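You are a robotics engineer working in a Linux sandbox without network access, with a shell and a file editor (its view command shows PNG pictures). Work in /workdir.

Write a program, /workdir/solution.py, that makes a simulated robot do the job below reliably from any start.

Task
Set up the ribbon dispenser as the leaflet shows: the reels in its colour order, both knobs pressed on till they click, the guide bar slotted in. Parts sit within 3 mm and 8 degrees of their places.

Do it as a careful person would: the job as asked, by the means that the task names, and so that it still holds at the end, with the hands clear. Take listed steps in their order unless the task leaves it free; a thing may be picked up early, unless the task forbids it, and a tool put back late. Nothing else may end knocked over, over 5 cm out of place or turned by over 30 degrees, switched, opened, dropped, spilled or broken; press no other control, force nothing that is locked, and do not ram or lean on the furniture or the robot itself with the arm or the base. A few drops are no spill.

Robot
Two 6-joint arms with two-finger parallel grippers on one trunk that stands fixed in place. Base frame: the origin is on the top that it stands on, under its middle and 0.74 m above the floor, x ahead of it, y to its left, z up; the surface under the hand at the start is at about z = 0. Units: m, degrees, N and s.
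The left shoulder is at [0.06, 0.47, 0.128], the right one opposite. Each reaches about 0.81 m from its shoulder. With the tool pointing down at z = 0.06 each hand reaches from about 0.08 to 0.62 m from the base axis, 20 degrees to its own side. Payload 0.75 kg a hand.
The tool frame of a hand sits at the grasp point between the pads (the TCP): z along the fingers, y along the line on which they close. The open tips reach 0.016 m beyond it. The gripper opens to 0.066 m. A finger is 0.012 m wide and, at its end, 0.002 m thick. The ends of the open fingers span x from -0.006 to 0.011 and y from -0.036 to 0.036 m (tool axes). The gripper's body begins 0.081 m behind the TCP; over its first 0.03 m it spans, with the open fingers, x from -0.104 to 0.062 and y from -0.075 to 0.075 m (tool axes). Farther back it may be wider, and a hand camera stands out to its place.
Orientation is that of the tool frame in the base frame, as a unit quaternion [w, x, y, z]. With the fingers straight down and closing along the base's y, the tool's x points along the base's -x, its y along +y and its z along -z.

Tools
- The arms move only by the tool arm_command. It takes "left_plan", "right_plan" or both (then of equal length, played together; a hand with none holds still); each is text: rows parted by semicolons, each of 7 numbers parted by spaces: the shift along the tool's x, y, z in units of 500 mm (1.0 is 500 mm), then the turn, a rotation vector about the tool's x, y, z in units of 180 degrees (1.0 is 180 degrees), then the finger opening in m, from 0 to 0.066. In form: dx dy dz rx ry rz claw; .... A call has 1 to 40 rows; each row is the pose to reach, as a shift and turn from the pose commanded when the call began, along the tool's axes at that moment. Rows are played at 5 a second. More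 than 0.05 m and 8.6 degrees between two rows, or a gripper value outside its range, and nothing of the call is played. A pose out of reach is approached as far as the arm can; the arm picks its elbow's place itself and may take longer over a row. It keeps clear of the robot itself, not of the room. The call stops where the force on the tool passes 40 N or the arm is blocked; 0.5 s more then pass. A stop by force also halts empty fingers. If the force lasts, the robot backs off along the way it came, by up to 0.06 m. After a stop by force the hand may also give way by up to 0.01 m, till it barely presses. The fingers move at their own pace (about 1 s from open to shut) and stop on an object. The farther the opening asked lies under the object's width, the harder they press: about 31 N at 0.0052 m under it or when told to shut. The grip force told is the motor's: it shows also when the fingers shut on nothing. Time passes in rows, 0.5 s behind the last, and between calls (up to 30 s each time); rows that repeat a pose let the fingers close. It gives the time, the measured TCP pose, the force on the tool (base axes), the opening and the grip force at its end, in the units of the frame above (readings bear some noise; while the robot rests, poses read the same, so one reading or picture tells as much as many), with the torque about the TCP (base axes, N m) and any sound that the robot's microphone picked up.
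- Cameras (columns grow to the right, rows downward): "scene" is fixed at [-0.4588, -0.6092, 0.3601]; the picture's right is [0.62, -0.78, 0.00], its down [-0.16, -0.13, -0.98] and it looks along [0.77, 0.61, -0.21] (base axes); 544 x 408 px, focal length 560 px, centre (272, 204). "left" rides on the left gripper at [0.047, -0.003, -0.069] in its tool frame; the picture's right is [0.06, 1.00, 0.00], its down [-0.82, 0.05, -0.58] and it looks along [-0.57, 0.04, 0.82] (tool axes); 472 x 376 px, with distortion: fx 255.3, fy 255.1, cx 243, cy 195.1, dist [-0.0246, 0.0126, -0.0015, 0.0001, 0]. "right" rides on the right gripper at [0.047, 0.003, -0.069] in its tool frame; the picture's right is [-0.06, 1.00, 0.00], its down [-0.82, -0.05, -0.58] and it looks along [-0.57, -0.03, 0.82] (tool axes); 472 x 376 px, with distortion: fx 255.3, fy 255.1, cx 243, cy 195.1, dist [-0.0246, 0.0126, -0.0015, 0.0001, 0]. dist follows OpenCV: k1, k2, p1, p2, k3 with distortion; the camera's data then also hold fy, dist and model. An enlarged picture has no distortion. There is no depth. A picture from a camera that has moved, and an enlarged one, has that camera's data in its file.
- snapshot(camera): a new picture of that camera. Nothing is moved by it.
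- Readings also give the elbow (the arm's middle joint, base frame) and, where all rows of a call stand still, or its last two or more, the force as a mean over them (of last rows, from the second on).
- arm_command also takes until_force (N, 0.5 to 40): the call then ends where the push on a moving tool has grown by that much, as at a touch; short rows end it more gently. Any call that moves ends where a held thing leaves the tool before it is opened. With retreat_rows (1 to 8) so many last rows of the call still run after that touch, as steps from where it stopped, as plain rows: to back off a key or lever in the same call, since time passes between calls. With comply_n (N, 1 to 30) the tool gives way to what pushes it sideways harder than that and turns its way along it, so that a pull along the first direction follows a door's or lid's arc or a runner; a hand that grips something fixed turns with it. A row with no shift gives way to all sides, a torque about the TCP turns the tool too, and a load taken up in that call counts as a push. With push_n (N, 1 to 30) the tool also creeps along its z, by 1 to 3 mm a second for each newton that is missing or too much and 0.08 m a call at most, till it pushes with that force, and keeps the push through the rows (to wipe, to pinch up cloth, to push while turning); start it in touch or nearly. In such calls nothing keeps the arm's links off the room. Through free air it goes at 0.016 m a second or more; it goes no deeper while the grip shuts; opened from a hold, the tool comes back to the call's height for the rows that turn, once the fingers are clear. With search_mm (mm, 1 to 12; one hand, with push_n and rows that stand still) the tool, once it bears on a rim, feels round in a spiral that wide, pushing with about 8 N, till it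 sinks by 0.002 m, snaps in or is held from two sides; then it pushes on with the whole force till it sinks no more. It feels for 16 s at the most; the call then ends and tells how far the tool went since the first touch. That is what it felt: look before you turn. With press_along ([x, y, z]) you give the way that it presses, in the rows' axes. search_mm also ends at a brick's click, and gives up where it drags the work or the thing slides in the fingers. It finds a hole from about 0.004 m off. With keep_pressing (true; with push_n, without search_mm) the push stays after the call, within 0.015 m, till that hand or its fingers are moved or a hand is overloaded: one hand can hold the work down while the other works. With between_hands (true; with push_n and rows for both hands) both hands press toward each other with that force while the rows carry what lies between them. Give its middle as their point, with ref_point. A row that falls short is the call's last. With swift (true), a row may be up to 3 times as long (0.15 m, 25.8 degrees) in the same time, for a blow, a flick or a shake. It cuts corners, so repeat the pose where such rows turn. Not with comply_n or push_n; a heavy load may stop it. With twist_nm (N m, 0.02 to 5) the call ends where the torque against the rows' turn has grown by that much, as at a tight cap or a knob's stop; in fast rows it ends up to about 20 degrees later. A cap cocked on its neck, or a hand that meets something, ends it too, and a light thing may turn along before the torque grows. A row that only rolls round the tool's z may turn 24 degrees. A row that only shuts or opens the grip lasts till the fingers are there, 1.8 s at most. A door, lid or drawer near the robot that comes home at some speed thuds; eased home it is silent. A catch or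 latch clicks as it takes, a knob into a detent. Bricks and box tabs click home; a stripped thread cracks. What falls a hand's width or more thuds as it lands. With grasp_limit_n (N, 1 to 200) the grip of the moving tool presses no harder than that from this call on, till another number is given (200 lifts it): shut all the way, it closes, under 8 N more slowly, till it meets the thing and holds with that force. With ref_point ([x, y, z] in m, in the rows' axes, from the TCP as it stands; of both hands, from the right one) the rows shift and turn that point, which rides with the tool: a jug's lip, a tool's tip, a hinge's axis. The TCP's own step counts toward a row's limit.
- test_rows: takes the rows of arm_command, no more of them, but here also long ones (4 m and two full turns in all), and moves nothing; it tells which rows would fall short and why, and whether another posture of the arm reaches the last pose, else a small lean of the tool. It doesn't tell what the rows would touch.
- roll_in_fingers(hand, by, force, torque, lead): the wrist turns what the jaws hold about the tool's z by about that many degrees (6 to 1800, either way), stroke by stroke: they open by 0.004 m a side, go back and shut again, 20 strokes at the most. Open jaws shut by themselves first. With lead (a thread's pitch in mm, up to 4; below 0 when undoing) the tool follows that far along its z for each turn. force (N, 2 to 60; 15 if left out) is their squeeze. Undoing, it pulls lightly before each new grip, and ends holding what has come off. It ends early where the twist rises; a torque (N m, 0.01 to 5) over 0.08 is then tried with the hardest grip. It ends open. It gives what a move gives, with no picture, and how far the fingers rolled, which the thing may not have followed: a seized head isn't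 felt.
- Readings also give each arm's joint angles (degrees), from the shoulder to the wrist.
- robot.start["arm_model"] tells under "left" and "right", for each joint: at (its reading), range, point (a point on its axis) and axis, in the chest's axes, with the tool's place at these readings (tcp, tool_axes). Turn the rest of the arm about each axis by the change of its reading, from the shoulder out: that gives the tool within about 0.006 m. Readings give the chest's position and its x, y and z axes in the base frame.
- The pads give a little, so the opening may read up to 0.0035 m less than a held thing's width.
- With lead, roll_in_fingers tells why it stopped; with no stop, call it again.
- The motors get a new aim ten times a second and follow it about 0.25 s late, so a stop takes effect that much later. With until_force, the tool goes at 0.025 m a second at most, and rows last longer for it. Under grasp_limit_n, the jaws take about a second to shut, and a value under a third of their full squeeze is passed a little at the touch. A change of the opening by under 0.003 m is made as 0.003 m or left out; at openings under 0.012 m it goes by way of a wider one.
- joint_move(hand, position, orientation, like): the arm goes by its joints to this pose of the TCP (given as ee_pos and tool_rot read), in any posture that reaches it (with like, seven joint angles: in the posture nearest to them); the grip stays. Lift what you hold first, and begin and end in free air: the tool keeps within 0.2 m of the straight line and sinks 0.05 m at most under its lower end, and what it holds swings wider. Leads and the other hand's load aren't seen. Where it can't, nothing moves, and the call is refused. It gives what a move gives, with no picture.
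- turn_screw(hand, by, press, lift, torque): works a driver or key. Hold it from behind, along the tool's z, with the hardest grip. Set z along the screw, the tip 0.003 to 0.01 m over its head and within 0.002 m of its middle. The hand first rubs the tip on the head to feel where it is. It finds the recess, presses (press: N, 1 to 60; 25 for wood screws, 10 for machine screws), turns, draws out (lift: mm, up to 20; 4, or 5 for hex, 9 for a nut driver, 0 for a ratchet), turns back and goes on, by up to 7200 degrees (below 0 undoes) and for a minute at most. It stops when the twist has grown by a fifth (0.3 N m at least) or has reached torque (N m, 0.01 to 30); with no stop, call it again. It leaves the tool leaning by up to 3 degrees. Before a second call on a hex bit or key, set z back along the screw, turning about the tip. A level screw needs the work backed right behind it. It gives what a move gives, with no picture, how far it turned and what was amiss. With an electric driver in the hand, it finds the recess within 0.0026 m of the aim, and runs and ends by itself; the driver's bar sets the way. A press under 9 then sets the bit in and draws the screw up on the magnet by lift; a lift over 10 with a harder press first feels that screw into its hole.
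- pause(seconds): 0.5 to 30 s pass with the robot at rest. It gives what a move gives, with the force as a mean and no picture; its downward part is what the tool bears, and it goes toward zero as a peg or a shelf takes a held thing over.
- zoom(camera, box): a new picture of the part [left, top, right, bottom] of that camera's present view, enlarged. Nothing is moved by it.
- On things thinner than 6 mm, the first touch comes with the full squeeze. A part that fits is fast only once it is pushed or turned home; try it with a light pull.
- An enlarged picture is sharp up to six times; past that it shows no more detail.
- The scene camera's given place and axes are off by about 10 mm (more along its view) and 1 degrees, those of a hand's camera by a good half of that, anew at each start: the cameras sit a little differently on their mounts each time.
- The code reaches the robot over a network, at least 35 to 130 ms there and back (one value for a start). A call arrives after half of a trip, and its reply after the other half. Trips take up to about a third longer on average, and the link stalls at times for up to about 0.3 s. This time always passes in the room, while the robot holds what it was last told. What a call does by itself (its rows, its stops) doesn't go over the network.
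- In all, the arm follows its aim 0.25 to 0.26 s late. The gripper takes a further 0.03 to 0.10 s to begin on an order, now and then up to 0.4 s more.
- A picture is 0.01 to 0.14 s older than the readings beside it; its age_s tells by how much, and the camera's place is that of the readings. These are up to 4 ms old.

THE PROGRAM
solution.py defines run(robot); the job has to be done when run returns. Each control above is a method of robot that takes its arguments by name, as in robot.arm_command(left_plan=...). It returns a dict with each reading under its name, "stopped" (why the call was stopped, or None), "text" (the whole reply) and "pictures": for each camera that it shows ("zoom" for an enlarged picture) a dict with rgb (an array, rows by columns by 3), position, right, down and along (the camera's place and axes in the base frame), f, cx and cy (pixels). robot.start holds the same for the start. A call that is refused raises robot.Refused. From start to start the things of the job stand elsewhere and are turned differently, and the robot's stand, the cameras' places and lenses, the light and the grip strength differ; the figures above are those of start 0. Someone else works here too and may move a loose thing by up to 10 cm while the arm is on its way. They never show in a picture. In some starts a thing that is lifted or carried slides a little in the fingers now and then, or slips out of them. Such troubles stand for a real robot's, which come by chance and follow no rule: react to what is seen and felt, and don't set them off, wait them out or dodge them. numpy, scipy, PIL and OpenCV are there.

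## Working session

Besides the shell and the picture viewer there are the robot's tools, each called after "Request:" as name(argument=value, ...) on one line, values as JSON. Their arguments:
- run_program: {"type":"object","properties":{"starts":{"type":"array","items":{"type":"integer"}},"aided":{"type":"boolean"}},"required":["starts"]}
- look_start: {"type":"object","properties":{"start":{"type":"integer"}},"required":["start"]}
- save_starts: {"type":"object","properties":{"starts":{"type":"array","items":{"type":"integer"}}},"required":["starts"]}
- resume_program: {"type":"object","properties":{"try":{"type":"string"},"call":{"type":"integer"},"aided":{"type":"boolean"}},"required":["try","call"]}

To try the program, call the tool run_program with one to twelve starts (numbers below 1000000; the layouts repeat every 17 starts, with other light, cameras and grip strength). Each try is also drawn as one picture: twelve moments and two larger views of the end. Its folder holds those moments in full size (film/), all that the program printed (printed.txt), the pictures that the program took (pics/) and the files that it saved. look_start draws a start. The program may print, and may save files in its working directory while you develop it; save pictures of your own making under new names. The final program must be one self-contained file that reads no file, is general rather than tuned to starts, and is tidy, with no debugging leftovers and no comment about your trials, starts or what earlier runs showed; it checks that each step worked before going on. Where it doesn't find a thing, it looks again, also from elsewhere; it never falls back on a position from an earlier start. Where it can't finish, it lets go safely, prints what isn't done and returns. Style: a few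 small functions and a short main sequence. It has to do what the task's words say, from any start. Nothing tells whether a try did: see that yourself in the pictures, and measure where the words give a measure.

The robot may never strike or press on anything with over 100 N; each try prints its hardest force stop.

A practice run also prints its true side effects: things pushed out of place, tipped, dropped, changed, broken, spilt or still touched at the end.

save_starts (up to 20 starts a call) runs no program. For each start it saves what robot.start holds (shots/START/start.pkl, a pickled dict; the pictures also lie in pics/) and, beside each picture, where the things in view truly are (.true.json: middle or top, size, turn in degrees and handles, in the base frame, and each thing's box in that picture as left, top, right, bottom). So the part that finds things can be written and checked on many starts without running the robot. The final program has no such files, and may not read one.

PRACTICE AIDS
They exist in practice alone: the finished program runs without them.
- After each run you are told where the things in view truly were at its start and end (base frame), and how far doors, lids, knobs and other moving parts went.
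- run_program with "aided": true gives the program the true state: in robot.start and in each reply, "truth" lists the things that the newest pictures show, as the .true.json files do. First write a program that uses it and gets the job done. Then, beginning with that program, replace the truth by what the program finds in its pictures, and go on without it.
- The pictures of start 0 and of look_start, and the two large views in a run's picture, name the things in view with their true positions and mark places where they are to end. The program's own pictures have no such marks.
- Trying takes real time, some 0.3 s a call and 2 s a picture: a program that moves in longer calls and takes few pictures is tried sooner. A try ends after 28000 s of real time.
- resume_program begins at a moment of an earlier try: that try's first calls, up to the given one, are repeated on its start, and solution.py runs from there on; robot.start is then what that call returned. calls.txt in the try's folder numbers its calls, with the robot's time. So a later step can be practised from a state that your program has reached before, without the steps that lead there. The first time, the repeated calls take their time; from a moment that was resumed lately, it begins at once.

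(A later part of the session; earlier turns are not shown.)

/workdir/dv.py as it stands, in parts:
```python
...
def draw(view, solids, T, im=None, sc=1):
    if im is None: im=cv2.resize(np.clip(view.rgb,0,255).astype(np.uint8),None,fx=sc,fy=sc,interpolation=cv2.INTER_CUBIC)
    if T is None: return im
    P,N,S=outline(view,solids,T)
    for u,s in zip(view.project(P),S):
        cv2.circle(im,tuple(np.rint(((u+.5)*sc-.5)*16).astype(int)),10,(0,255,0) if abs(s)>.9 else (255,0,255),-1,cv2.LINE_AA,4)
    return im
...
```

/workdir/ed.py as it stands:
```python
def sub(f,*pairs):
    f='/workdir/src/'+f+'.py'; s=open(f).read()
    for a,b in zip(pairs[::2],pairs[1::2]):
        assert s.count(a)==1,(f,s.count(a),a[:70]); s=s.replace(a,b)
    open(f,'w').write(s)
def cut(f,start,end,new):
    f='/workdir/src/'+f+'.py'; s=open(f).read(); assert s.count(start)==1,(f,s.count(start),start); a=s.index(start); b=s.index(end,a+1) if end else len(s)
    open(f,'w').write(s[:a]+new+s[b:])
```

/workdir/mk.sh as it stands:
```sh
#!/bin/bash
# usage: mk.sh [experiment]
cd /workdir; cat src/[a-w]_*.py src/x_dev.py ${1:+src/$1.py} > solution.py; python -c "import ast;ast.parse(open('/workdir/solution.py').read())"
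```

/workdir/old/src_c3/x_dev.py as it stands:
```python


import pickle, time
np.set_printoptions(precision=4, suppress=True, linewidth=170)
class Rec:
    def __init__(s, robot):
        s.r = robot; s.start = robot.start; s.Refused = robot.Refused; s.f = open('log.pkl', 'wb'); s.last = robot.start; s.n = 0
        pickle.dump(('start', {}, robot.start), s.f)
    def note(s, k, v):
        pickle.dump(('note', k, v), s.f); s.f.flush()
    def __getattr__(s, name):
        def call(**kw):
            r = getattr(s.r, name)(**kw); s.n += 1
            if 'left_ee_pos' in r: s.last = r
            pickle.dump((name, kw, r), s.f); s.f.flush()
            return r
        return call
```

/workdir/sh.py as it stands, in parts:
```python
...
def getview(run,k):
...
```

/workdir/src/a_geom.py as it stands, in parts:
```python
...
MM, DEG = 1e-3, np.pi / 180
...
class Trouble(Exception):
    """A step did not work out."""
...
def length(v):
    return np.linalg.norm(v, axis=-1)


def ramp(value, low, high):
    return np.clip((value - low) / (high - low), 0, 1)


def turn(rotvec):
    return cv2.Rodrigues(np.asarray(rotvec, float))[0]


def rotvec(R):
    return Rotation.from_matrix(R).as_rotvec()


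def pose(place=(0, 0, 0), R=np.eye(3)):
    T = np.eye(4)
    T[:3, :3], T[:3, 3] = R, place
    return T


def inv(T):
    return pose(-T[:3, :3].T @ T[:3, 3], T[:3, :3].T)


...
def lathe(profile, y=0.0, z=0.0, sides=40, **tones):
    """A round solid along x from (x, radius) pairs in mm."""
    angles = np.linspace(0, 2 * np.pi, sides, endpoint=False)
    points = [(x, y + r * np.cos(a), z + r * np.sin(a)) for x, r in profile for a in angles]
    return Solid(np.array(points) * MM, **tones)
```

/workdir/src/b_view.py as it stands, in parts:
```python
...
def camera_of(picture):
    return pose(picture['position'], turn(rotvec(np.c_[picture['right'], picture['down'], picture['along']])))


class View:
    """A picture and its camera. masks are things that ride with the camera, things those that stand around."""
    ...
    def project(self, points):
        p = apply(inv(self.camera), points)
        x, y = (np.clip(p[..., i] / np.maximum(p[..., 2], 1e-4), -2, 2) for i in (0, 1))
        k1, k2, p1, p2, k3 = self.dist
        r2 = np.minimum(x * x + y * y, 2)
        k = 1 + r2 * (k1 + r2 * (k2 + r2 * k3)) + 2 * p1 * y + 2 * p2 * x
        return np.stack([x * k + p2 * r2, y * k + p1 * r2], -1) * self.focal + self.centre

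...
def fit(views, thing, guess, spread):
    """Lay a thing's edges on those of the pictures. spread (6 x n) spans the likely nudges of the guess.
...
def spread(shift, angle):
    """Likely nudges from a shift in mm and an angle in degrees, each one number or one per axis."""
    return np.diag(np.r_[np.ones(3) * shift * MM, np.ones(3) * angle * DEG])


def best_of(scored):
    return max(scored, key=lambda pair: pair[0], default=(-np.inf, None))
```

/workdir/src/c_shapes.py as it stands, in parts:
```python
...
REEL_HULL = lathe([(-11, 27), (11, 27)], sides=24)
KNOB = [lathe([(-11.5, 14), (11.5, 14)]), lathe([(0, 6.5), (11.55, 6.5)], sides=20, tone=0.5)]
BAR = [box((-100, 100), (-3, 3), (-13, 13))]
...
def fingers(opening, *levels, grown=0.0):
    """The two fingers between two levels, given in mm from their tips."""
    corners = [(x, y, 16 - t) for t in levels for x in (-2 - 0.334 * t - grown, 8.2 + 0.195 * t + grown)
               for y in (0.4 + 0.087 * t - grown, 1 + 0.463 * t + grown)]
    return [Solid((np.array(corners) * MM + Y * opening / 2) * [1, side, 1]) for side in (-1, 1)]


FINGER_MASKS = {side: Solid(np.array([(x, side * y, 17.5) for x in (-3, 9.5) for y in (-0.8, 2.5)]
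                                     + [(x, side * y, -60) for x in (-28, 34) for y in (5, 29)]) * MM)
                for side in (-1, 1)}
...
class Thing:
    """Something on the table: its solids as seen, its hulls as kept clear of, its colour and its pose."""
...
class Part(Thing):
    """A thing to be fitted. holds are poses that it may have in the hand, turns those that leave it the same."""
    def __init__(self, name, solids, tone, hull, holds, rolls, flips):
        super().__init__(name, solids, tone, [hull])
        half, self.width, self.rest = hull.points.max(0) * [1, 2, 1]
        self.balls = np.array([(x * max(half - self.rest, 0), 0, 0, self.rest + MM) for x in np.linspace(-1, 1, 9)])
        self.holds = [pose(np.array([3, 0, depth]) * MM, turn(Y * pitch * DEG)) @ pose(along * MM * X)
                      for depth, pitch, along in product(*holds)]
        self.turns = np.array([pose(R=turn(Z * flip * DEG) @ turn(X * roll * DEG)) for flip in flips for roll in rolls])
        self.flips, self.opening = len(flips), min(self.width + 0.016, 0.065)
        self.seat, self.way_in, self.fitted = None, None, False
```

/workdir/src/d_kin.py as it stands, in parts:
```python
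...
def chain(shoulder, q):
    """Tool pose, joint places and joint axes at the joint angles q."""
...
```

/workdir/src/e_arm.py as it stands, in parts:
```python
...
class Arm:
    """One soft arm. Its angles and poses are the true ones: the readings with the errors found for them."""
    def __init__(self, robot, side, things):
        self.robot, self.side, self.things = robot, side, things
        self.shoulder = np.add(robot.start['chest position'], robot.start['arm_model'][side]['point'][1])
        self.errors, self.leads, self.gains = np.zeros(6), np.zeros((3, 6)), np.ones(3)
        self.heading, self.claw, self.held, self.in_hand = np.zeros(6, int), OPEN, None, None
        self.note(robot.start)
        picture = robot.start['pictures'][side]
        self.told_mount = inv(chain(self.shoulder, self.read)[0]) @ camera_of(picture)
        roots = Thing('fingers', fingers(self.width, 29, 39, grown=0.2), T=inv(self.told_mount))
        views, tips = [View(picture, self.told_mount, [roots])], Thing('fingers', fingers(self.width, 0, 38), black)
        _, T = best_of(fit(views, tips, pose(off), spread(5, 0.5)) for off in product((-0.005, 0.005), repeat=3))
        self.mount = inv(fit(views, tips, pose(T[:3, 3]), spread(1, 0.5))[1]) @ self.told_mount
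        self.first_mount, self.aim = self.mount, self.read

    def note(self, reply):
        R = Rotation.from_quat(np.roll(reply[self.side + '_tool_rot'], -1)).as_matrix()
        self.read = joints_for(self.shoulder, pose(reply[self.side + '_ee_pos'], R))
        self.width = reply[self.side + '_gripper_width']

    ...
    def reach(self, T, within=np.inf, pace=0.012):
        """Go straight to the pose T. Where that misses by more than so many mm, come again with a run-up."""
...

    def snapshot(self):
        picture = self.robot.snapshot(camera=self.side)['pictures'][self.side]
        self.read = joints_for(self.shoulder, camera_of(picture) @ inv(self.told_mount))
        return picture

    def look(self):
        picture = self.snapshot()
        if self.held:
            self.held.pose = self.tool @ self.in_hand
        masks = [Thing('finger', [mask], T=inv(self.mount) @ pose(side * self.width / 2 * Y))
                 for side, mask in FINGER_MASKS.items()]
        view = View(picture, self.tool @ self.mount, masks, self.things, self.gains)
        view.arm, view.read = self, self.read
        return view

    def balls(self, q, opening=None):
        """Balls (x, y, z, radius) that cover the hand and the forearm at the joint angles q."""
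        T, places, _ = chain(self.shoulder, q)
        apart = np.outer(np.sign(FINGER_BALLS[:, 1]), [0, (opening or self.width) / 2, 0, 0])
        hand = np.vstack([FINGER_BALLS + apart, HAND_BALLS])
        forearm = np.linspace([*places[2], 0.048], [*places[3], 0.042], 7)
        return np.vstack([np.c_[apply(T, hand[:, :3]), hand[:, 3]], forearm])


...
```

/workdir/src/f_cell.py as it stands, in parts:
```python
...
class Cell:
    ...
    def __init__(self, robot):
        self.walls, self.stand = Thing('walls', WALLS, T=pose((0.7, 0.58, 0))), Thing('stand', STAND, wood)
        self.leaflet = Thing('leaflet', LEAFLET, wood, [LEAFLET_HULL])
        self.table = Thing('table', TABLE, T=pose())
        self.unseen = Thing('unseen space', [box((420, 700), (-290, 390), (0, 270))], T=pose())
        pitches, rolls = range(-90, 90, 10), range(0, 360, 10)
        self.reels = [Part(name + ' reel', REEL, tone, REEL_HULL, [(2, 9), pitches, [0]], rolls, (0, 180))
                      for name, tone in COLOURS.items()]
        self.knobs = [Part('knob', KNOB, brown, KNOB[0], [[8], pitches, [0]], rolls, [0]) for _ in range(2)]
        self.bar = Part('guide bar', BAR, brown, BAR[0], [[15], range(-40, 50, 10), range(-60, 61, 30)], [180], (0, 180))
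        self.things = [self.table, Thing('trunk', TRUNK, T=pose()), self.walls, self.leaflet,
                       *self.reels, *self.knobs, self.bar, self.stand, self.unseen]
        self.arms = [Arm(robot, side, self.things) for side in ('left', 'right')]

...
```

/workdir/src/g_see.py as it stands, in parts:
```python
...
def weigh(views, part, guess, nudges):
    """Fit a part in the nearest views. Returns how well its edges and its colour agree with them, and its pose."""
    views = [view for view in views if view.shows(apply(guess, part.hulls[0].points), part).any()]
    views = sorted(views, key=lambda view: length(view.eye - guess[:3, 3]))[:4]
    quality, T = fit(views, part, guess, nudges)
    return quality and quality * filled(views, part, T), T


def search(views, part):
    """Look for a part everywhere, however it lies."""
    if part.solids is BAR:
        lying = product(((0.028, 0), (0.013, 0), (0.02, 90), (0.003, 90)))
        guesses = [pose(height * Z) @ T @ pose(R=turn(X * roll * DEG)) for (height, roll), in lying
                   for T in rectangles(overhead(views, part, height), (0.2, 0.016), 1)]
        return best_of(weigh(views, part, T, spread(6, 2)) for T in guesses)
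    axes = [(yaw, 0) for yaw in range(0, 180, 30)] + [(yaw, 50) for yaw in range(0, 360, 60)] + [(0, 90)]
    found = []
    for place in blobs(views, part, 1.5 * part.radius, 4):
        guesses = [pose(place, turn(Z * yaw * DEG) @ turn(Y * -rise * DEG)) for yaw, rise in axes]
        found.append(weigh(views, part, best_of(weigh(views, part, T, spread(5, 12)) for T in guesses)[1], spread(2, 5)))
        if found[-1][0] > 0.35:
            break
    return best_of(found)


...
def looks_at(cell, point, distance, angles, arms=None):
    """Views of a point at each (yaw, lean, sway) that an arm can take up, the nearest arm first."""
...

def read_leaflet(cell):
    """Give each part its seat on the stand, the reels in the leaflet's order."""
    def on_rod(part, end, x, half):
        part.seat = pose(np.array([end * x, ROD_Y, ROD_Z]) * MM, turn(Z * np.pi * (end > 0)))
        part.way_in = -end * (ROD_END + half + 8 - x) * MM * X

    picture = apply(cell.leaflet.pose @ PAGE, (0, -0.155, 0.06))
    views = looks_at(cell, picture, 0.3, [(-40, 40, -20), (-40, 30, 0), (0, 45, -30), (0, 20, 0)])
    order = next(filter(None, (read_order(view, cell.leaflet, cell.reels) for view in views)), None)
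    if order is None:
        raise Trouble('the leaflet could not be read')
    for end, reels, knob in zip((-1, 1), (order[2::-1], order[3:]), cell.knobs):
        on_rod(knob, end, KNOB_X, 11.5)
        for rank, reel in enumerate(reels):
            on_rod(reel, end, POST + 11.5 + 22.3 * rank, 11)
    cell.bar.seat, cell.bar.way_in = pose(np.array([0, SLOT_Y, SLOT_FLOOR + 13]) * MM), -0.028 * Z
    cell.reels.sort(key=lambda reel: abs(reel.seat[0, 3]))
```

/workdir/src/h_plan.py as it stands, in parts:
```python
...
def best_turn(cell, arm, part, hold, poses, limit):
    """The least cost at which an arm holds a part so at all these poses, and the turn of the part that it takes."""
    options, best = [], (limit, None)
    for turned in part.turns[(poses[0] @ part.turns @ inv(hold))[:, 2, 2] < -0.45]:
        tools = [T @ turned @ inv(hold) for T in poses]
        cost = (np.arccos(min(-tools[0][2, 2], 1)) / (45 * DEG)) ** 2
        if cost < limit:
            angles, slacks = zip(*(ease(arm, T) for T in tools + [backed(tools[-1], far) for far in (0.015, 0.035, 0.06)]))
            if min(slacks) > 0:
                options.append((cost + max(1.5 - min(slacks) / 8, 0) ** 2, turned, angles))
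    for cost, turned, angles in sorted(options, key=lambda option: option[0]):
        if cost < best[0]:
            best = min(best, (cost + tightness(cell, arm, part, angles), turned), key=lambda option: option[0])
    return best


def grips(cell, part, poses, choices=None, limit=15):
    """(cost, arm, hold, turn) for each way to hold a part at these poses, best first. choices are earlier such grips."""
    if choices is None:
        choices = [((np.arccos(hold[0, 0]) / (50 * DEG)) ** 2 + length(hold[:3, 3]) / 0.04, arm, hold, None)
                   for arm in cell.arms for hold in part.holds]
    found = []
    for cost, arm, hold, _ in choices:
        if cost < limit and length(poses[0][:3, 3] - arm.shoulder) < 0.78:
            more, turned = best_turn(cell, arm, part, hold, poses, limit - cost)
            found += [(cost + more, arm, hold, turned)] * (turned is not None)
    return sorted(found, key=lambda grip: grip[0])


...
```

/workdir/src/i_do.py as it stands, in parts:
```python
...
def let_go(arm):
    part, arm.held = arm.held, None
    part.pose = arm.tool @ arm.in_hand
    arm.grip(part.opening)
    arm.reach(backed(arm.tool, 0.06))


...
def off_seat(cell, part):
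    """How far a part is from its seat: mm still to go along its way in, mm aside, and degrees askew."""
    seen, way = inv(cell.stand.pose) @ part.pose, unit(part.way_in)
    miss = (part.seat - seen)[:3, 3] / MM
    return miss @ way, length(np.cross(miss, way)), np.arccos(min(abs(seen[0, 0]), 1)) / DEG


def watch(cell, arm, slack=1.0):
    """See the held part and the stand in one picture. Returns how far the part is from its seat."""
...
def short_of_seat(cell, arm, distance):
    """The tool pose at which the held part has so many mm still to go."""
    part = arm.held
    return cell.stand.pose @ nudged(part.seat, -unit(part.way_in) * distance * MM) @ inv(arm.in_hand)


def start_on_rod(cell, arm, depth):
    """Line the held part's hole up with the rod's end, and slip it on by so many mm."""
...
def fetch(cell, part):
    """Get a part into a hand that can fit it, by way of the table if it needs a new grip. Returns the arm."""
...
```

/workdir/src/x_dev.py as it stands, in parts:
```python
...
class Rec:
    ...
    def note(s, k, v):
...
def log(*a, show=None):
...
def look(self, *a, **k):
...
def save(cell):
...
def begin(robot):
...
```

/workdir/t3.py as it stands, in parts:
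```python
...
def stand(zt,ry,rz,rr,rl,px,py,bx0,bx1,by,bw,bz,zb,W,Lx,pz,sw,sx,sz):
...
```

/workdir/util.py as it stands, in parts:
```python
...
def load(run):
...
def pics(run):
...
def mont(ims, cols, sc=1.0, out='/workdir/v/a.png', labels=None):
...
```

```bash
cd /workdir && cat > /tmp/e.py <<'EOF'
from ed import *
sub('c_shapes',"KNOB = [lathe([(-11.5, 14), (11.5, 14)]), lathe([(0, 6.5), (11.55, 6.5)], sides=20, tone=0.5)]",
 "KNOB = [lathe([(-11.4, 11.5), (-8.9, 14), (10, 14), (11.4, 12.6)]), lathe([(0, 6.6), (11.45, 6.6)], sides=20, tone=0.5)]",
 "        self.flips, self.opening = len(flips), min(self.width + 0.016, 0.065)","        self.round, self.flips, self.opening = len(rolls) > 1, len(flips), min(self.width + 0.016, 0.065)")
cut('e_arm',"        self.told_mount = inv","    def note(self","""        mount = inv(chain(self.shoulder, self.read)[0]) @ camera_of(picture)
        roots = Thing('fingers', fingers(self.width, 29, 39, grown=0.2), T=inv(mount))
        views, tips = [View(picture, mount, [roots])], Thing('fingers', fingers(self.width, 0, 38), black)
        _, T = best_of(fit(views, tips, pose(off), spread(5, 0.5)) for off in product((-0.005, 0.005), repeat=3))
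        self.mount = inv(fit(views, tips, pose(T[:3, 3]), spread(1, 0.5))[1]) @ mount
        self.first_mount, self.aim = self.mount, self.read

""")
cut('e_arm',"    def snapshot(self","    def balls(self",'''    def look(self):
        picture = self.robot.snapshot(camera=self.side)['pictures'][self.side]
        if self.held:
            self.held.pose = self.tool @ self.in_hand
        masks = [Thing('finger', [mask], T=inv(self.mount) @ pose(side * self.width / 2 * Y))
                 for side, mask in FINGER_MASKS.items()]
        view = View(picture, self.tool @ self.mount, masks, self.things, self.gains)
        view.arm, view.read = self, self.read
        return view

    def zoom(self, view, point, radius):
        """An enlarged view of what lies around a point in the present view."""
        half = min(view.focal[0] * radius / length(point - view.eye), 150)
        middle = np.clip(view.project(point), half, view.size - half)
        reply = self.robot.zoom(camera=self.side, box=np.r_[middle - half, middle + half].astype(int).tolist())
        return View(reply['pictures']['zoom'], view.camera, view.masks, self.things, self.gains)

''')
sub('g_see',"""    quality, T = fit(views, part, guess, nudges)
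    return""","""    quality, T = fit(views, part, guess, nudges)
    if part.round:
        T = T @ pose(R=turn(-X * rotvec(guess[:3, :3].T @ T[:3, :3])))
    return""")
EOF
python /tmp/e.py; cat >> src/x_dev.py <<'EOF'
_zoom = Arm.zoom
def zoom(self, *a, **k):
    v = _zoom(self, *a, **k); Rec.it.note('view', (Rec.it.np, dict(camera=v.camera, gains=self.gains, masks=[m.pose for m in v.masks], tool=self.tool, things=[(t.name, t.pose) for t in self.things])))
    return v
Arm.zoom = zoom
EOF
cat > t30.py <<'EOF'
from sh import *
import time
D={}
for s in (0,5,12,6):
    run=(10,s); P=pics(run)
    for k,p in enumerate(P):
        if p['zoom']:
            v,_=getview(run,k-1); z=View(p,v.camera,v.masks,[],[x[1]['gains'] for n,kw,x in load(run) if n=='note' and kw=='view' and x[0]==k-1][0])
            kn=min([t for t in v.things if t.name=='knob'],key=lambda t:length(t.pose[:3,3]-v.eye)); y=kn.pose[1,3]
            D.setdefault((s,y>0),[]).append((z,kn.pose))
knob=Part('knob', KNOB, brown, KNOB[0], [[8], [0], [0]], [0,10], [0])
axes = [(yaw, 0) for yaw in range(0, 360, 30)] + [(0, 90),(0,-90)]
ims=[]
for key,VV in D.items():
    V=[]; T0=VV[0][1]
    for z,_ in VV:
        V.append(z); t=time.time()
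        G=[pose(T0[:3,3],turn(Z*y*DEG)@turn(Y*-r*DEG)) for y,r in axes]
        q,T=best_of(weigh(V,knob,g,spread(3,10)) for g in G)
        E=[weigh(V,knob,T@pose(R=turn(Z*f)),spread(1,3)) for f in (0,np.pi)]
        print(key,len(V),[(round(e[0],2),e[1][:3,0].round(2),((e[1]-T0)[:3,3]/MM).round(1)) for e in E],round(time.time()-t,1))
        ims.append(draw(z,knob,best_of(E)[1]))
mont(ims[:16],4,.7)
EOF
python t30.py
```

```text
(0, np.False_) 1 [(np.float64(0.72), array([0.07, 1.  , 0.01]), array([ 2. , -2.3,  3.8])), (np.float64(0.56), array([-0.08, -1.  ,  0.02]), array([ 2. , -1.5,  4.1]))] 0.6
(0, np.False_) 2 [(np.float64(0.38), array([0.07, 1.  , 0.  ]), array([ 1.6, -2.8,  4.8])), (np.float64(0.43), array([-0.09, -1.  , -0.02]), array([ 1.7, -2.4,  5. ]))] 0.9
(0, np.False_) 3 [(np.float64(0.31), array([-0.11, -0.99, -0.03]), array([ 1.6, -2.1,  4.7])), (np.float64(0.25), array([0.08, 1.  , 0.  ]), array([ 1.5, -2.7,  4.6]))] 1.2
(0, np.True_) 1 [(np.float64(0.64), array([-0.05, -1.  ,  0.03]), array([ 0.2, -0.2, -0.5])), (np.float64(0.48), array([ 0.05,  1.  , -0.03]), array([ 0.1, -0.8, -0.3]))] 0.6
(0, np.True_) 2 [(np.float64(0.52), array([-0.04, -1.  , -0.03]), array([-0.3, -0.4,  0.1])), (np.float64(0.44), array([0.05, 1.  , 0.04]), array([-0.3, -0.7,  0.1]))] 0.9
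(0, np.True_) 3 [(np.float64(0.35), array([-0.05, -1.  ,  0.03]), array([ 0. ,  0. , -0.1])), (np.float64(0.35), array([0.05, 1.  , 0.04]), array([-0.3, -0.7,  0.2]))] 1.2
(0, np.True_) 4 [(np.float64(0.3), array([-0.  , -1.  , -0.01]), array([-0. , -0.3,  0.7])), (np.float64(0.31), array([0.04, 1.  , 0.06]), array([-0.2, -0.8,  0.5]))] 1.4
(5, np.True_) 1 [(np.float64(0.63), array([-0.11, -0.99,  0.04]), array([ 1.3, -0.8, -0.5])), (np.float64(0.47), array([ 0.11,  0.99, -0.04]), array([ 1.2, -1.4, -0.3]))] 0.6
(5, np.True_) 2 [(np.float64(0.43), array([-0.08, -1.  , -0.02]), array([1.1, 0.1, 0.4])), (np.float64(0.38), array([ 0.11,  0.99, -0.05]), array([ 0.9, -1. ,  0.3]))] 0.9
(5, np.True_) 3 [(np.float64(0.32), array([-0.08, -1.  , -0.05]), array([ 0.7, -0.7,  1.6])), (np.float64(0.22), array([0.06, 1.  , 0.05]), array([ 0.8, -0.8,  0.7]))] 1.2
(5, np.False_) 1 [(np.float64(0.74), array([0.02, 1.  , 0.05]), array([1.3, 1.2, 0.8])), (np.float64(0.5), array([-0.05, -1.  ,  0.01]), array([1.3, 2.2, 0.8]))] 0.7
(5, np.False_) 2 [(np.float64(0.41), array([0.04, 1.  , 0.08]), array([0.8, 0.6, 1.6])), (np.float64(0.41), array([-0.06, -1.  , -0.03]), array([0.7, 1.4, 1.8]))] 0.9
(5, np.False_) 3 [(np.float64(0.31), array([0.05, 1.  , 0.02]), array([0.4, 1.1, 1.4])), (np.float64(0.28), array([-0.06, -1.  , -0.03]), array([0.7, 1.4, 1.8]))] 1.1
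(12, np.True_) 1 [(np.float64(0.66), array([-0.02, -1.  ,  0.05]), array([-0.3,  0.6,  2.1])), (np.float64(0.47), array([-0.  ,  1.  ,  0.01]), array([-0.4, -0.3,  2.2]))] 0.6
(12, np.True_) 2 [(np.float64(0.46), array([-0.  , -1.  , -0.02]), array([-0.4,  0.7,  2.2])), (np.float64(0.42), array([0., 1., 0.]), array([-0.5, -0.2,  2.4]))] 0.9
(12, np.True_) 3 [(np.float64(0.39), array([-0.01, -1.  , -0.05]), array([-0.3,  0.4,  2.9])), (np.float64(0.34), array([0.02, 1.  , 0.05]), array([-0.6,  0.1,  2.6]))] 1.2
(12, np.True_) 4 [(np.float64(0.36), array([ 0.  , -1.  , -0.03]), array([-0.4,  0.7,  2.3])), (np.float64(0.3), array([0.01, 1.  , 0.05]), array([-0.5,  0.1,  2.4]))] 1.4
(12, np.False_) 1 [(np.float64(0.67), array([-0.05,  1.  ,  0.05]), array([ 0.7, -1.3,  2.9])), (np.float64(0.48), array([ 0.03, -1.  ,  0.01]), array([ 0.5, -0.6,  3.2]))] 0.6
(12, np.False_) 2 [(np.float64(0.45), array([-0.05,  1.  , -0.03]), array([ 0.8, -1. ,  2.2])), (np.float64(0.41), array([ 0.03, -1.  ,  0.01]), array([ 0.8, -0.1,  2.4]))] 0.9
(12, np.False_) 3 [(np.float64(0.37), array([-0.05,  1.  , -0.04]), array([ 0.9, -0.8,  2.5])), (np.float64(0.33), array([ 0.03, -1.  ,  0.01]), array([ 0.9, -0.1,  2.4]))] 1.1
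(12, np.False_) 4 [(np.float64(0.25), array([-0.01,  1.  , -0.07]), array([ 0.8, -0.9,  2.6])), (np.float64(0.22), array([ 0.06, -1.  ,  0.03]), array([ 0.6, -0.4,  2.9]))] 1.4
(6, np.True_) 1 [(np.float64(0.61), array([ 0.02, -1.  ,  0.07]), array([0.8, 2.4, 1.5])), (np.float64(0.35), array([-0.03,  1.  , -0.07]), array([0.8, 1.9, 1.6]))] 0.7
(6, np.True_) 2 [(np.float64(0.34), array([ 0.02, -1.  ,  0.07]), array([0.8, 2.4, 1.5])), (np.float64(0.3), array([-0.02,  1.  , -0.05]), array([1. , 1.8, 1.3]))] 1.0
(6, np.True_) 3 [(np.float64(0.31), array([ 0.02, -1.  ,  0.07]), array([0.8, 2.4, 1.6])), (np.float64(0.25), array([ 0.01,  0.99, -0.12]), array([0.9, 1.5, 1.5]))] 1.2
(6, np.False_) 1 [(np.float64(0.46), array([-0.15,  0.99,  0.03]), array([ 2. , -2.9,  2.4])), (np.float64(0.35), array([ 0.15, -0.99, -0.04]), array([ 1.9, -2.3,  2.4]))] 0.6
(6, np.False_) 2 [(np.float64(0.41), array([-0.14,  0.99,  0.01]), array([ 1.5, -2.2,  3.1])), (np.float64(0.29), array([ 0.13, -0.99, -0.02]), array([ 1.4, -1.5,  3.1]))] 0.9
(6, np.False_) 3 [(np.float64(0.27), array([-0.15,  0.99, -0.02]), array([ 1.5, -3.6,  2.8])), (np.float64(0.23), array([ 0.16, -0.99,  0.03]), array([ 1.4, -3. ,  2.7]))] 1.2
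```

View /workdir/v/a.png

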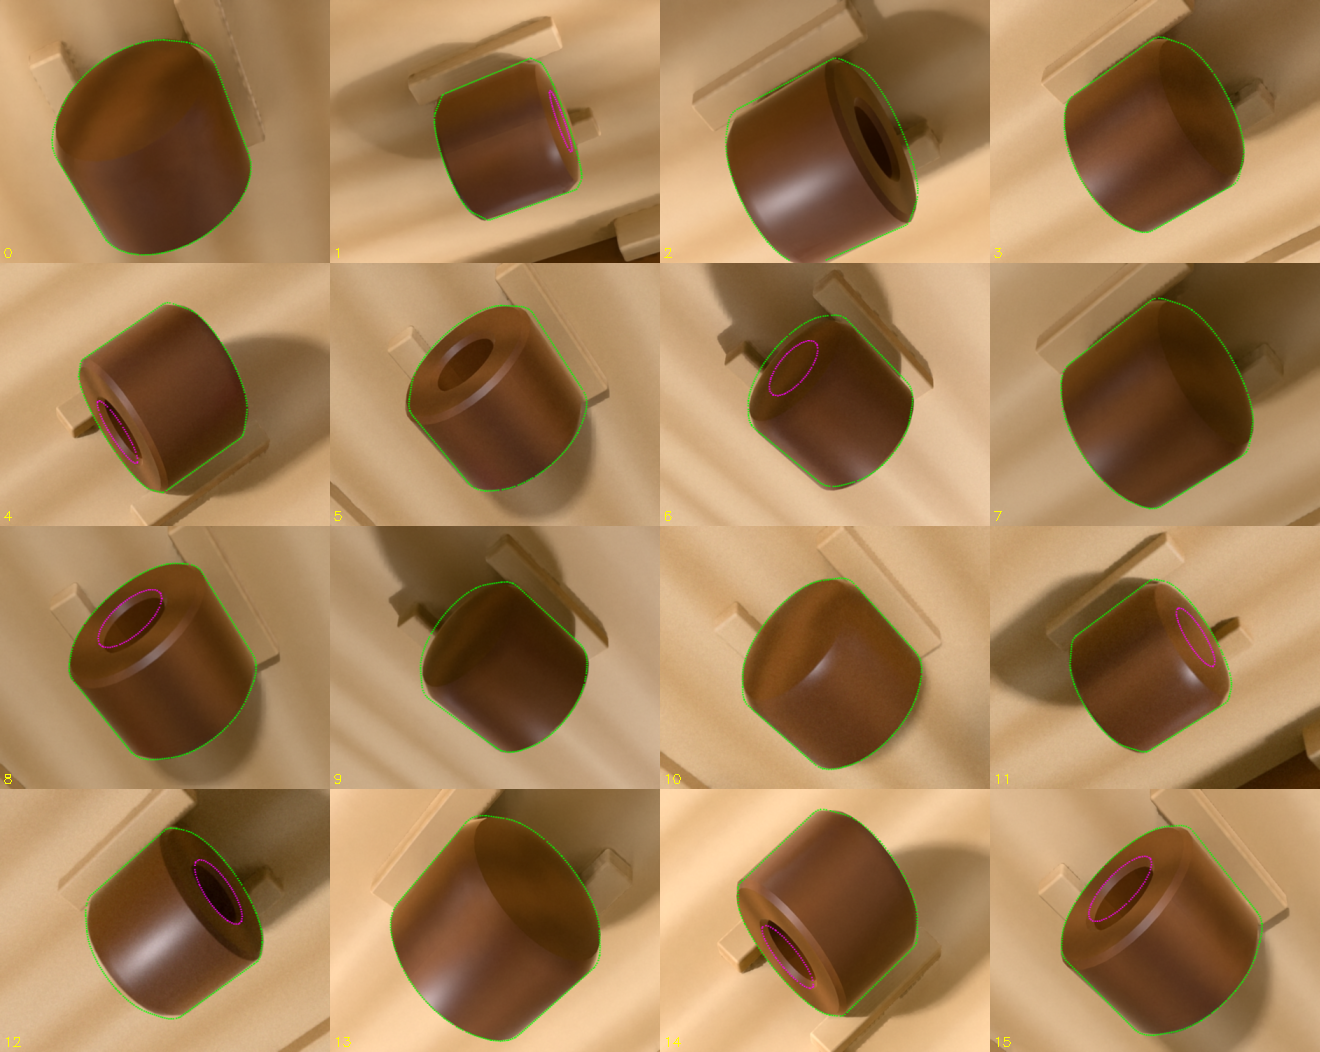

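```bash
cd /workdir && cat > /tmp/e.py <<'EOF'
from ed import *
sub('c_shapes',"""        self.holds = [pose(np.array([3, 0, depth]) * MM, turn(Y * pitch * DEG)) @ pose(along * MM * X)
                      for depth, pitch, along in product(*holds)]""",
"""        self.holds = [pose(np.array([3, 0, depth]) * MM, turn(Y * pitch * DEG)) @ pose(along * MM * X, turn(Z * yaw * DEG))
                      for depth, pitch, along, yaw in product(*holds, (0, 180)[:3 - len(flips)])]""")
sub('f_cell',"[[8], pitches, [0]]","[[10], pitches, [0]]")
sub('h_plan',"np.arccos(hold[0, 0])","np.arccos(abs(hold[0, 0]))",
"""                options.append((cost + max(1.5 - min(slacks) / 8, 0) ** 2, turned, angles))""",
"""                strain = max(3 * ramp(-q[2] / DEG, 10, 58) ** 2 + (q[5] / 4) ** 2 for q in angles)
                options.append((cost + strain + max(1.5 - min(slacks) / 8, 0) ** 2, turned, angles))""")
sub('g_see',"def read_leaflet(cell):",'''def examine(cell, knob):
    """Make out from close by which way a knob's hole faces."""
    place, axes = knob.pose[:3, 3], [(yaw, 0) for yaw in range(0, 360, 30)] + [(0, 90), (0, -90)]
    for view in looks_at(cell, place, 0.19, [(0, 40, 0), (0, -25, 0), (90, 0, 35), (-90, 0, -35), (0, 10, 0)]):
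        views = [view.arm.zoom(view, place, 0.03)]
        _, T = best_of(weigh(views, knob, pointing(place, *axis), spread(4, 10)) for axis in axes)
        ends = [weigh(views, knob, T @ pose(R=turn(Z * flip)), spread(1, 3)) for flip in (0, np.pi)]
        log('  examine', [round(e[0], 2) for e in ends], best_of(ends)[1][:3, 0], show=[(knob, best_of(ends)[1])])  # dev
        if best_of(ends)[0] > 0.35 and abs(ends[0][0] - ends[1][0]) > 0.08:
            knob.pose = best_of(ends)[1]
            return
    raise Trouble('the hole of the knob was not found')


def read_leaflet(cell):''',
"def search(views, part):",'''def pointing(place, yaw, rise):
    return pose(place, turn(Z * yaw * DEG) @ turn(Y * -rise * DEG))


def search(views, part):''',
"""        guesses = [pose(place, turn(Z * yaw * DEG) @ turn(Y * -rise * DEG)) for yaw, rise in axes]
        found.append(weigh(views, part, best_of(weigh(views, part, T, spread(5, 12)) for T in guesses)[1], spread(2, 5)))""",
"""        _, T = best_of(weigh(views, part, pointing(place, *axis), spread(5, 12)) for axis in axes)
        found.append(weigh(views, part, T, spread(2, 5)))""")
EOF
python /tmp/e.py; cat > src/y7.py <<'EOF'
def run(robot):
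    cell = begin(robot)
    a, b = cell.knobs
    if (a.pose - b.pose)[:3, 3] @ cell.stand.pose[:3, 0] > 0:
        a.pose, b.pose = b.pose, a.pose
    try:
        for knob in cell.knobs:
            examine(cell, knob); arm = fetch(cell, knob)
            left = start_on_rod(cell, arm, 5)
            for _ in range(6):
                before = left
                arm.reach(short_of_seat(cell, arm, left - 3), pace=0.003)
                left = watch(cell, arm)[0]
                if left > before - 0.7: break
            let_go(arm); v = arm.look(); z = arm.zoom(v, knob.pose[:3, 3], 0.04)
            q, T = weigh([z], knob, knob.pose, spread(2, 3)); knob.pose = T; log('after', q, off_seat(cell, knob), show=[(knob, T)])
            print('left', left); save(cell)
    except Trouble as e:
        log('TROUBLE', e); print(e)
EOF
./mk.sh y7
```

```text
(no output)
```

Request:
run_program(starts=[0,5,12], aided=true)

```text
start 0: the program ran to its end; ended at 173 s after 129 calls; force stops 0; side effects: none; picture: runs/013_start0/film.png
truly, at the start (base frame, m): dispenser stand middle [0.293, 0.051, 0.051], turned -88.0 degrees; ribbon reel middle [0.375, 0.477, 0.042], turned 132.0 degrees; ribbon reel middle [0.377, -0.143, 0.042], turned -49.0 degrees; ribbon reel middle [0.237, 0.474, 0.042], turned -138.0 degrees; ribbon reel middle [0.3, -0.414, 0.011], turned 129.0 degrees; ribbon reel middle [0.329, 0.387, 0.043], turned -107.0 degrees; ribbon reel middle [0.358, -0.264, 0.042], turned 176.0 degrees; guide bar middle [0.184, -0.219, 0.028], turned -95.0 degrees; end knob middle [0.257, 0.294, 0.029], turned -2.0 degrees; end knob middle [0.245, -0.154, 0.029], turned 175.0 degrees; ribbon dispenser leaflet middle [0.519, 0.061,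 0.133], turned -91.0 degrees; reel and bar board middle [0.263, -0.226, 0.013], turned -95.0 degrees; reel board middle [0.284, 0.363, 0.01], turned -93.0 degrees
truly, at the end (base frame, m): dispenser stand middle [0.293, 0.051, 0.051], turned -88.0 degrees; ribbon reel middle [0.364, 0.555, 0.011], turned 131.0 degrees; ribbon reel middle [0.365, -0.153, 0.042], turned -49.0 degrees; ribbon reel middle [0.247, 0.463, 0.042], turned -138.0 degrees; ribbon reel middle [0.3, -0.414, 0.011], turned 129.0 degrees; ribbon reel middle [0.329, 0.387, 0.043], turned -107.0 degrees; ribbon reel middle [0.357, -0.278, 0.042], turned 176.0 degrees; guide bar middle [0.184, -0.219, 0.028], turned -95.0 degrees; end knob middle [0.304, 0.148, 0.084], turned 178.0 degrees; end knob middle [0.312, -0.045, 0.084], turned 2.0 degrees; ribbon dispenser leaflet middle [0.519, 0.061, 0.133], turned -91.0 degrees; reel and bar board middle [0.263, -0.226, 0.013], turned -95.0 degrees; reel board middle [0.284, 0.363, 0.01], turned -93.0 degrees
left 4.75389380004444
left 4.35191319999894

start 5: the program ran to its end; ended at 180 s after 117 calls; force stops 0; side effects: none; picture: runs/013_start5/film.png
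truly, at the start (base frame, m): dispenser stand middle [0.253, -0.005, 0.051], turned 26.0 degrees; ribbon reel middle [0.383, 0.297, 0.044], turned 27.0 degrees; ribbon reel middle [0.4, -0.285, 0.042], turned -1.0 degrees; ribbon reel middle [0.295, 0.395, 0.042], turned -124.0 degrees; ribbon reel middle [0.349, -0.401, 0.042], turned 88.0 degrees; ribbon reel middle [0.419, 0.224, 0.042], turned 159.0 degrees; ribbon reel middle [0.317, -0.314, 0.042], turned -178.0 degrees; guide bar middle [0.227, -0.288, 0.028], turned -92.0 degrees; end knob middle [0.307, 0.23, 0.029], turned -5.0 degrees; end knob middle [0.284, -0.22, 0.029], turned 178.0 degrees; reel and bar board middle [0.307, -0.291, 0.013], turned -92.0 degrees; reel board middle [0.338, 0.297, 0.01], turned -95.0 degrees
truly, at the end (base frame, m): dispenser stand middle [0.253, -0.005, 0.051], turned 26.0 degrees; ribbon reel middle [0.399, -0.299, 0.042], turned -1.0 degrees; ribbon reel middle [0.283, 0.403, 0.042], turned -124.0 degrees; ribbon reel middle [0.349, -0.401, 0.042], turned 88.0 degrees; ribbon reel middle [0.317, -0.321, 0.041], turned -178.0 degrees; guide bar middle [0.226, -0.288, 0.028], turned -92.0 degrees; end knob middle [0.334, 0.051, 0.036], turned 26.0 degrees; end knob middle [0.159, -0.033, 0.084], turned 116.0 degrees; ribbon dispenser leaflet middle [0.58, -0.001, 0.133], turned -90.0 degrees; reel board middle [0.338, 0.297, 0.01], turned -95.0 degrees; reel and bar board middle [0.306, -0.291, 0.013], turned -92.0 degrees
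left 4.13876864815446
left 13.101390000836279

start 12: the program ran to its end; ended at 185 s after 142 calls; force stops 0; side effects: none; picture: runs/013_start12/film.png
truly, at the start (base frame, m): dispenser stand middle [0.225, 0.028, 0.051], turned 47.0 degrees; ribbon reel middle [0.416, 0.237, 0.024], turned 149.0 degrees; ribbon reel middle [0.37, -0.266, 0.042], turned -99.0 degrees; ribbon reel middle [0.384, 0.372, 0.041], turned -22.0 degrees; ribbon reel middle [0.367, -0.377, 0.042], turned -42.0 degrees; ribbon reel middle [0.246, 0.436, 0.042], turned -46.0 degrees; ribbon reel middle [0.268, -0.159, 0.042], turned 62.0 degrees; guide bar middle [0.198, -0.287, 0.028], turned -87.0 degrees; end knob middle [0.256, 0.242, 0.029], turned 1.0 degrees; end knob middle [0.25, -0.216, 0.029], turned -178.0 degrees; reel and bar board middle [0.278, -0.284, 0.013], turned -87.0 degrees; ribbon dispenser leaflet middle [0.525, 0.015, 0.133], turned -90.0 degrees; reel board middle [0.28, 0.312, 0.01], turned -89.0 degrees
truly, at the end (base frame, m): dispenser stand middle [0.225, 0.029, 0.051], turned 47.0 degrees; ribbon reel middle [0.416, 0.237, 0.024], turned 149.0 degrees; ribbon reel middle [0.363, -0.265, 0.041], turned -98.0 degrees; ribbon reel middle [0.384, 0.372, 0.041], turned -22.0 degrees; ribbon reel middle [0.366, -0.378, 0.042], turned -42.0 degrees; ribbon reel middle [0.246, 0.436, 0.042], turned -46.0 degrees; ribbon reel middle [0.262, -0.154, 0.041], turned 62.0 degrees; guide bar middle [0.198, -0.287, 0.028], turned -87.0 degrees; end knob middle [0.284, 0.113, 0.036], turned 37.0 degrees; end knob middle [0.147, -0.032, 0.084], turned -43.0 degrees; reel board middle [0.28, 0.312, 0.01], turned -89.0 degrees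; ribbon dispenser leaflet middle [0.525, 0.015, 0.133], turned -90.0 degrees; reel and bar board middle [0.278, -0.284, 0.013], turned -87.0 degrees
left 5.495405014181049
left 13.751853463034788
```

```bash
cd /workdir && sed -n '/SAVE/,$p' runs/013_start5/log.txt | grep -v miss | cut -c1-110; sed -n '/SAVE/,$p' runs/013_start12/log.txt | grep "off\|move\|after\|exam" | cut -c1-110 | paste - - 
```

```text
 107s c51 p24 SAVE
 110s c54 p26   examine [np.float64(0.79), np.float64(0.54)] [0.015 0.999 0.048]
 110s c54 p26 move knob right cost 0.5 pitch 180 False
 115s c56 p27   see 0.78 [-1.1  2.  -3.8 -4.6  0.1 -0.8]
 116s c58 p28   see 0.76 [ 0.1 -0.3  1.6  0.6 -0.  -0.1]
 120s c60 p28   grip 0.0309 [-0.3 -0.9 -2.   0.   0.   0.1]
 122s c62 p29   hold 0.86 [-2.1  0.1 -3.3 -0.  -3.8 -0.2]
 124s c64 p30   hold 0.65 [ 0.2  0.1 -0.2 -0.   0.3  0.1]
 124s c64 p30   stand 0.59 [-0.1  0.6 -1.1 -0.1 -0.  -0.2]
 124s c64 p30   off [25.6 59.4  0.4]
 127s c66 p31   hold 0.67 [-0.2 -0.   0.2  0.  -0.5 -0.2]
 127s c66 p31   stand 0.67 [-0.3  0.4  0.5 -0.   0.1  0. ]
 127s c66 p31   off [31.6  1.8  0.6]
 129s c69 p32   hold 0.62 [ 0.  -0.  -0.1 -0.   1.   0.2]
 129s c69 p32   stand 0.63 [ 0.4 -0.6  0.2 -0.1 -0.1 -0.1]
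 129s c69 p32   off [20.6  0.8  1.1]
 131s c71 p33   hold 0.66 [ 0.   0.  -0.  -0.  -0.3  0.2]
 131s c71 p33   stand 0.59 [ 0.   0.4  0.   0.  -0.1  0. ]
 131s c71 p33   off [10.9  0.4  0.3]
 132s c73 p34   hold 0.64 [-0.1 -0.   0.1  0.   0.2 -0.2]
 132s c73 p34   stand 0.58 [-0.1 -0.4 -0.3 -0.1  0.  -0.1]
 132s c73 p34   off [8.  0.3 0.5]
 134s c75 p35   hold 0.64 [ 0.   0.  -0.  -0.  -0.2  0.2]
 134s c75 p35   stand 0.58 [ 0.  -0.2 -0.1 -0.   0.1  0. ]
 134s c75 p35   off [4.1 1.  0.2]
 135s c77 p36   hold 0.65 [ 0.  -0.  -0.1  0.  -0.1 -0.3]
 135s c77 p36   stand 0.59 [ 0.1 -0.   0.1  0.1 -0.  -0.1]
 135s c77 p36   off [4.1 0.9 0.7]
 138s c81 p38 after 0.39856358525987523 (np.float64(3.627323253202613), np.float64(3.820555783144078), np.floa
 138s c81 p38 SAVE
 144s c85 p40   examine [np.float64(0.76), np.float64(0.52)] [-0.112 -0.993  0.036]
 144s c85 p40 move knob left cost 0.5 pitch 180 False
 148s c87 p41   see 0.68 [-1.2 -1.4 -0.7 -1.7  0.3  2. ]
 152s c90 p42   see 0.73 [ 0.9  0.9  1.4  2.6 -0.2 -0.7]
 160s c95 p42   grip 0.0269 [ 0.1 -0.7 -1.5  0.1  0.3 -0.2]
 161s c97 p43   hold 0.66 [ 0.7  0.  -2.   0.  -0.7 -0.4]
 164s c99 p44   hold 0.43 [-1.2  0.   1.2 -0.  -3.7  0.2]
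 164s c99 p44   stand 0.63 [0.2 0.5 1.8 0.  0.6 0.3]
 164s c99 p44   off [22.4 56.9  3.3]
 167s c101 p45   hold 0.51 [-0.2  0.   0.2  0.  -1.1 -0.1]
 167s c101 p45   stand 0.68 [-0.  -0.4  0.4 -0.2 -0.  -0.2]
 167s c101 p45   off [30.7  2.7  1.1]
 169s c104 p46   hold 0.60 [-0.4 -0.   0.4 -0.  -1.   0.2]
 169s c104 p46   stand 0.62 [ 0.4  0.2 -0.2  0.1 -0.2  0.1]
 169s c104 p46   off [18.7  1.7  1.1]
 170s c106 p47   hold 0.50 [ 0.  -0.  -0.1  0.   0.4  0. ]
 170s c106 p47   stand 0.68 [-0.9 -0.3  0.2 -0.1  0.2 -0. ]
 170s c106 p47   off [31.9  1.   0.6]
 173s c109 p48   hold 0.57 [ 0.1 -0.  -0.1  0.  -0.9 -0.4]
 173s c109 p48   stand 0.62 [ 1.   0.1 -0.3  0.1 -0.2  0. ]
 173s c109 p48   off [21.1  1.1  1.3]
 175s c111 p49   hold 0.57 [-0.   0.   0.  -0.   0.9  0.2]
 175s c111 p49   stand 0.56 [-0.4  0.1  0.3  0.   0.2 -0. ]
 175s c111 p49   off [13.6  0.3  1.2]
 176s c113 p50   hold 0.57 [-0.3  0.   0.3 -0.  -0.8  0.4]
 176s c113 p50   stand 0.57 [-0.2  0.2 -0.  -0.  -0.   0. ]
 176s c113 p50   off [13.1  0.9  0.8]
 179s c117 p52 after 0.17690435774745195 (np.float64(14.126640715014984), np.float64(5.9308186215664875), np.f
 179s c117 p52 SAVE
 103s c52 p26   examine [np.float64(0.75), np.float64(0.57)] [-0.05   0.998  0.042]	 103s c52 p26 move knob right cost 0.0 pitch 180 False
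 117s c62 p30   off [22.  55.6  3.7]	 119s c64 p31   off [30.2  0.6  0.3]
 121s c67 p32   off [19.6  0.5  1.3]	 122s c69 p33   off [14.2  1.5  1.6]
 124s c71 p34   off [10.6  0.8  1.2]	 125s c73 p35   off [9.7 0.3 1.3]
 126s c75 p36   off [6.8 0.8 0.2]	 128s c77 p37   off [5.4 1.2 0.2]
 129s c79 p38   off [5.5 1.  0.4]	 132s c83 p40 after 0.46956809326818216 (np.float64(5.886797926660823), np.float64(0.9119166027673027), np.flo
 137s c87 p42   examine [np.float64(0.75), np.float64(0.5)] [-0.022 -0.999  0.04 ]	 137s c87 p42 move knob left cost 0.0 pitch 180 False
 152s c98 p46   off [24.8 60.1  0.9]	 154s c100 p47   off [29.8  2.3  1.3]
 156s c103 p48   off [19.1  0.5  0.6]	 158s c105 p49   off [15.4  0.9  0.7]
 159s c107 p50   off [29.6  1.3  0.5]	 161s c110 p51   off [21.   3.3  0.5]
 162s c112 p52   off [29.4  1.1  0.9]	 164s c115 p53   off [21.   0.1  0.4]
 166s c117 p54   off [14.7  0.5  0.8]	 167s c119 p55   off [29.8  1.1  1.4]
 169s c122 p56   off [19.9  1.   1.1]	 171s c124 p57   off [15.3  1.3  1.4]
 172s c126 p58   off [29.6  0.6  1.4]	 174s c129 p59   off [17.9  1.4  3.4]
 176s c131 p60   off [30.6  1.4  0.4]	 178s c134 p61   off [18.8  0.7  1.7]
 179s c136 p62   off [13.9  0.6  1.4]	 180s c138 p63   off [13.8  0.3  0.7]
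 184s c142 p65 after 0.1135168658445727 (np.float64(15.994294209210928), np.float64(1.7082288754135055), np.fl	
```

```bash
cd /workdir && for s in 0 5 12; do sed -n '/SAVE/,$p' runs/013_start$s/log.txt | awk '/ move /{p=1} p{print} / hold /{p=0}' | cut -c1-100; done; python sh.py 13 5 27 28 29 30 32 36 37 38 42 43 48 50 -s 0.8
```

```text
 107s c55 p26 move knob left cost 0.9 pitch 180 False
 111s c57 p27   see 0.83 [-1.  -0.7 -0.3  0.1  0.   0.8]
 112s c58 p27     miss [-0.1 -0.6 -0.7] [-1  1  1 -1 -1 -1]
 112s c59 p28   see 0.81 [-0.1  0.   0.3  0.4  0.   0.6]
 114s c60 p28     miss [ 0.2  0.1 -0.2] [-1  1  1 -1 -1 -1]
 115s c61 p28   grip 0.0266 [-0.2  0.2 -0.7  0.1  0.2  0.2]
 117s c63 p29   hold 0.87 [ 0.4 -0.2 -1.8 -0.  -1.5  0.9]
 147s c100 p46 move knob right cost 0.1 pitch 180 False
 151s c102 p47   see 0.84 [-0.2  1.  -2.5 -1.8  0.1  1.3]
 152s c103 p47     miss [ 0.5  0.  -0.2] [ 1  1  1 -1 -1 -1]
 152s c104 p48   see 0.79 [ 0.2 -0.1  1.3  0.5 -0.  -1.4]
 154s c105 p48     miss [-0.4 -0.7  0.2] [-1  1  1  1 -1  1]
 155s c106 p48   grip 0.0269 [-0.7 -0.9 -1.4 -0.2  0.3 -0.3]
 157s c108 p49   hold 0.92 [-0.5 -0.1 -3.   0.  -2.3 -0.1]
 110s c54 p26 move knob right cost 0.5 pitch 180 False
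 115s c56 p27   see 0.78 [-1.1  2.  -3.8 -4.6  0.1 -0.8]
 116s c57 p27     miss [0.1 0.2 0.8] [ 1  1  1 -1 -1  1]
 116s c58 p28   see 0.76 [ 0.1 -0.3  1.6  0.6 -0.  -0.1]
 118s c59 p28     miss [-0.6 -0.7 -1.1] [-1  1  1  1 -1 -1]
 120s c60 p28   grip 0.0309 [-0.3 -0.9 -2.   0.   0.   0.1]
 122s c62 p29   hold 0.86 [-2.1  0.1 -3.3 -0.  -3.8 -0.2]
 144s c85 p40 move knob left cost 0.5 pitch 180 False
 148s c87 p41   see 0.68 [-1.2 -1.4 -0.7 -1.7  0.3  2. ]
 150s c88 p41     miss [1.2 1.1 1.9] [ 1  1  1 -1 -1 -1]
 152s c89 p41     miss [ 0.1 -0.8 -0.5] [-1  1  1 -1 -1 -1]
 152s c90 p42   see 0.73 [ 0.9  0.9  1.4  2.6 -0.2 -0.7]
 153s c91 p42     miss [-0.8  1.6 -0.3] [-1  1  1  1 -1 -1]
 155s c92 p42     miss [-1.9  1.3  0.8] [ 0  1  1 -1 -1  1]
 157s c93 p42     miss [-2.4  1.8 -0.9] [ 0  1  1  1 -1  1]
 158s c94 p42     miss [ 0.6 -0.8 -0.7] [ 1  1  1  0 -1  1]
 160s c95 p42   grip 0.0269 [ 0.1 -0.7 -1.5  0.1  0.3 -0.2]
 161s c97 p43   hold 0.66 [ 0.7  0.  -2.   0.  -0.7 -0.4]
 103s c52 p26 move knob right cost 0.0 pitch 180 False
 107s c54 p27   see 0.82 [-0.5  1.7 -3.6 -2.1 -0.1 -1.1]
 109s c55 p27     miss [-0.9  0.1 -0.2] [ 1  1  1 -1 -1  1]
 109s c56 p28   see 0.78 [ 0.3 -0.4  1.9 -1.2 -0.   0.2]
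 111s c57 p28     miss [ 0.3  0.5 -0.1] [ 1  1  1 -1 -1  1]
 112s c58 p28   grip 0.0269 [-0.5 -0.5 -1.2 -0.2  0.1 -0. ]
 114s c60 p29   hold 0.83 [-0.2  0.2 -2.7 -0.  -2.9  0.9]
 137s c87 p42 move knob left cost 0.0 pitch 180 False
 141s c89 p43   see 0.84 [-0.  -1.2 -2.8 -1.   0.1  1.6]
 143s c90 p43     miss [-0.5  1.2 -0.9] [ 1  1  1 -1 -1 -1]
 145s c91 p43     miss [0.5 0.3 1.1] [-1  1  1 -1 -1  1]
 145s c92 p44   see 0.78 [-0.4  1.4  2.4  2.2 -0.  -0.6]
 146s c93 p44     miss [-0.6 -0.4  0.9] [-1  1  1  1 -1 -1]
 148s c94 p44   grip 0.0269 [-0.8 -0.2  0.2 -0.1 -0.  -0.2]
 149s c96 p45   hold 0.78 [ 0.   0.  -0.5  0.  -0.3  0.6]
```

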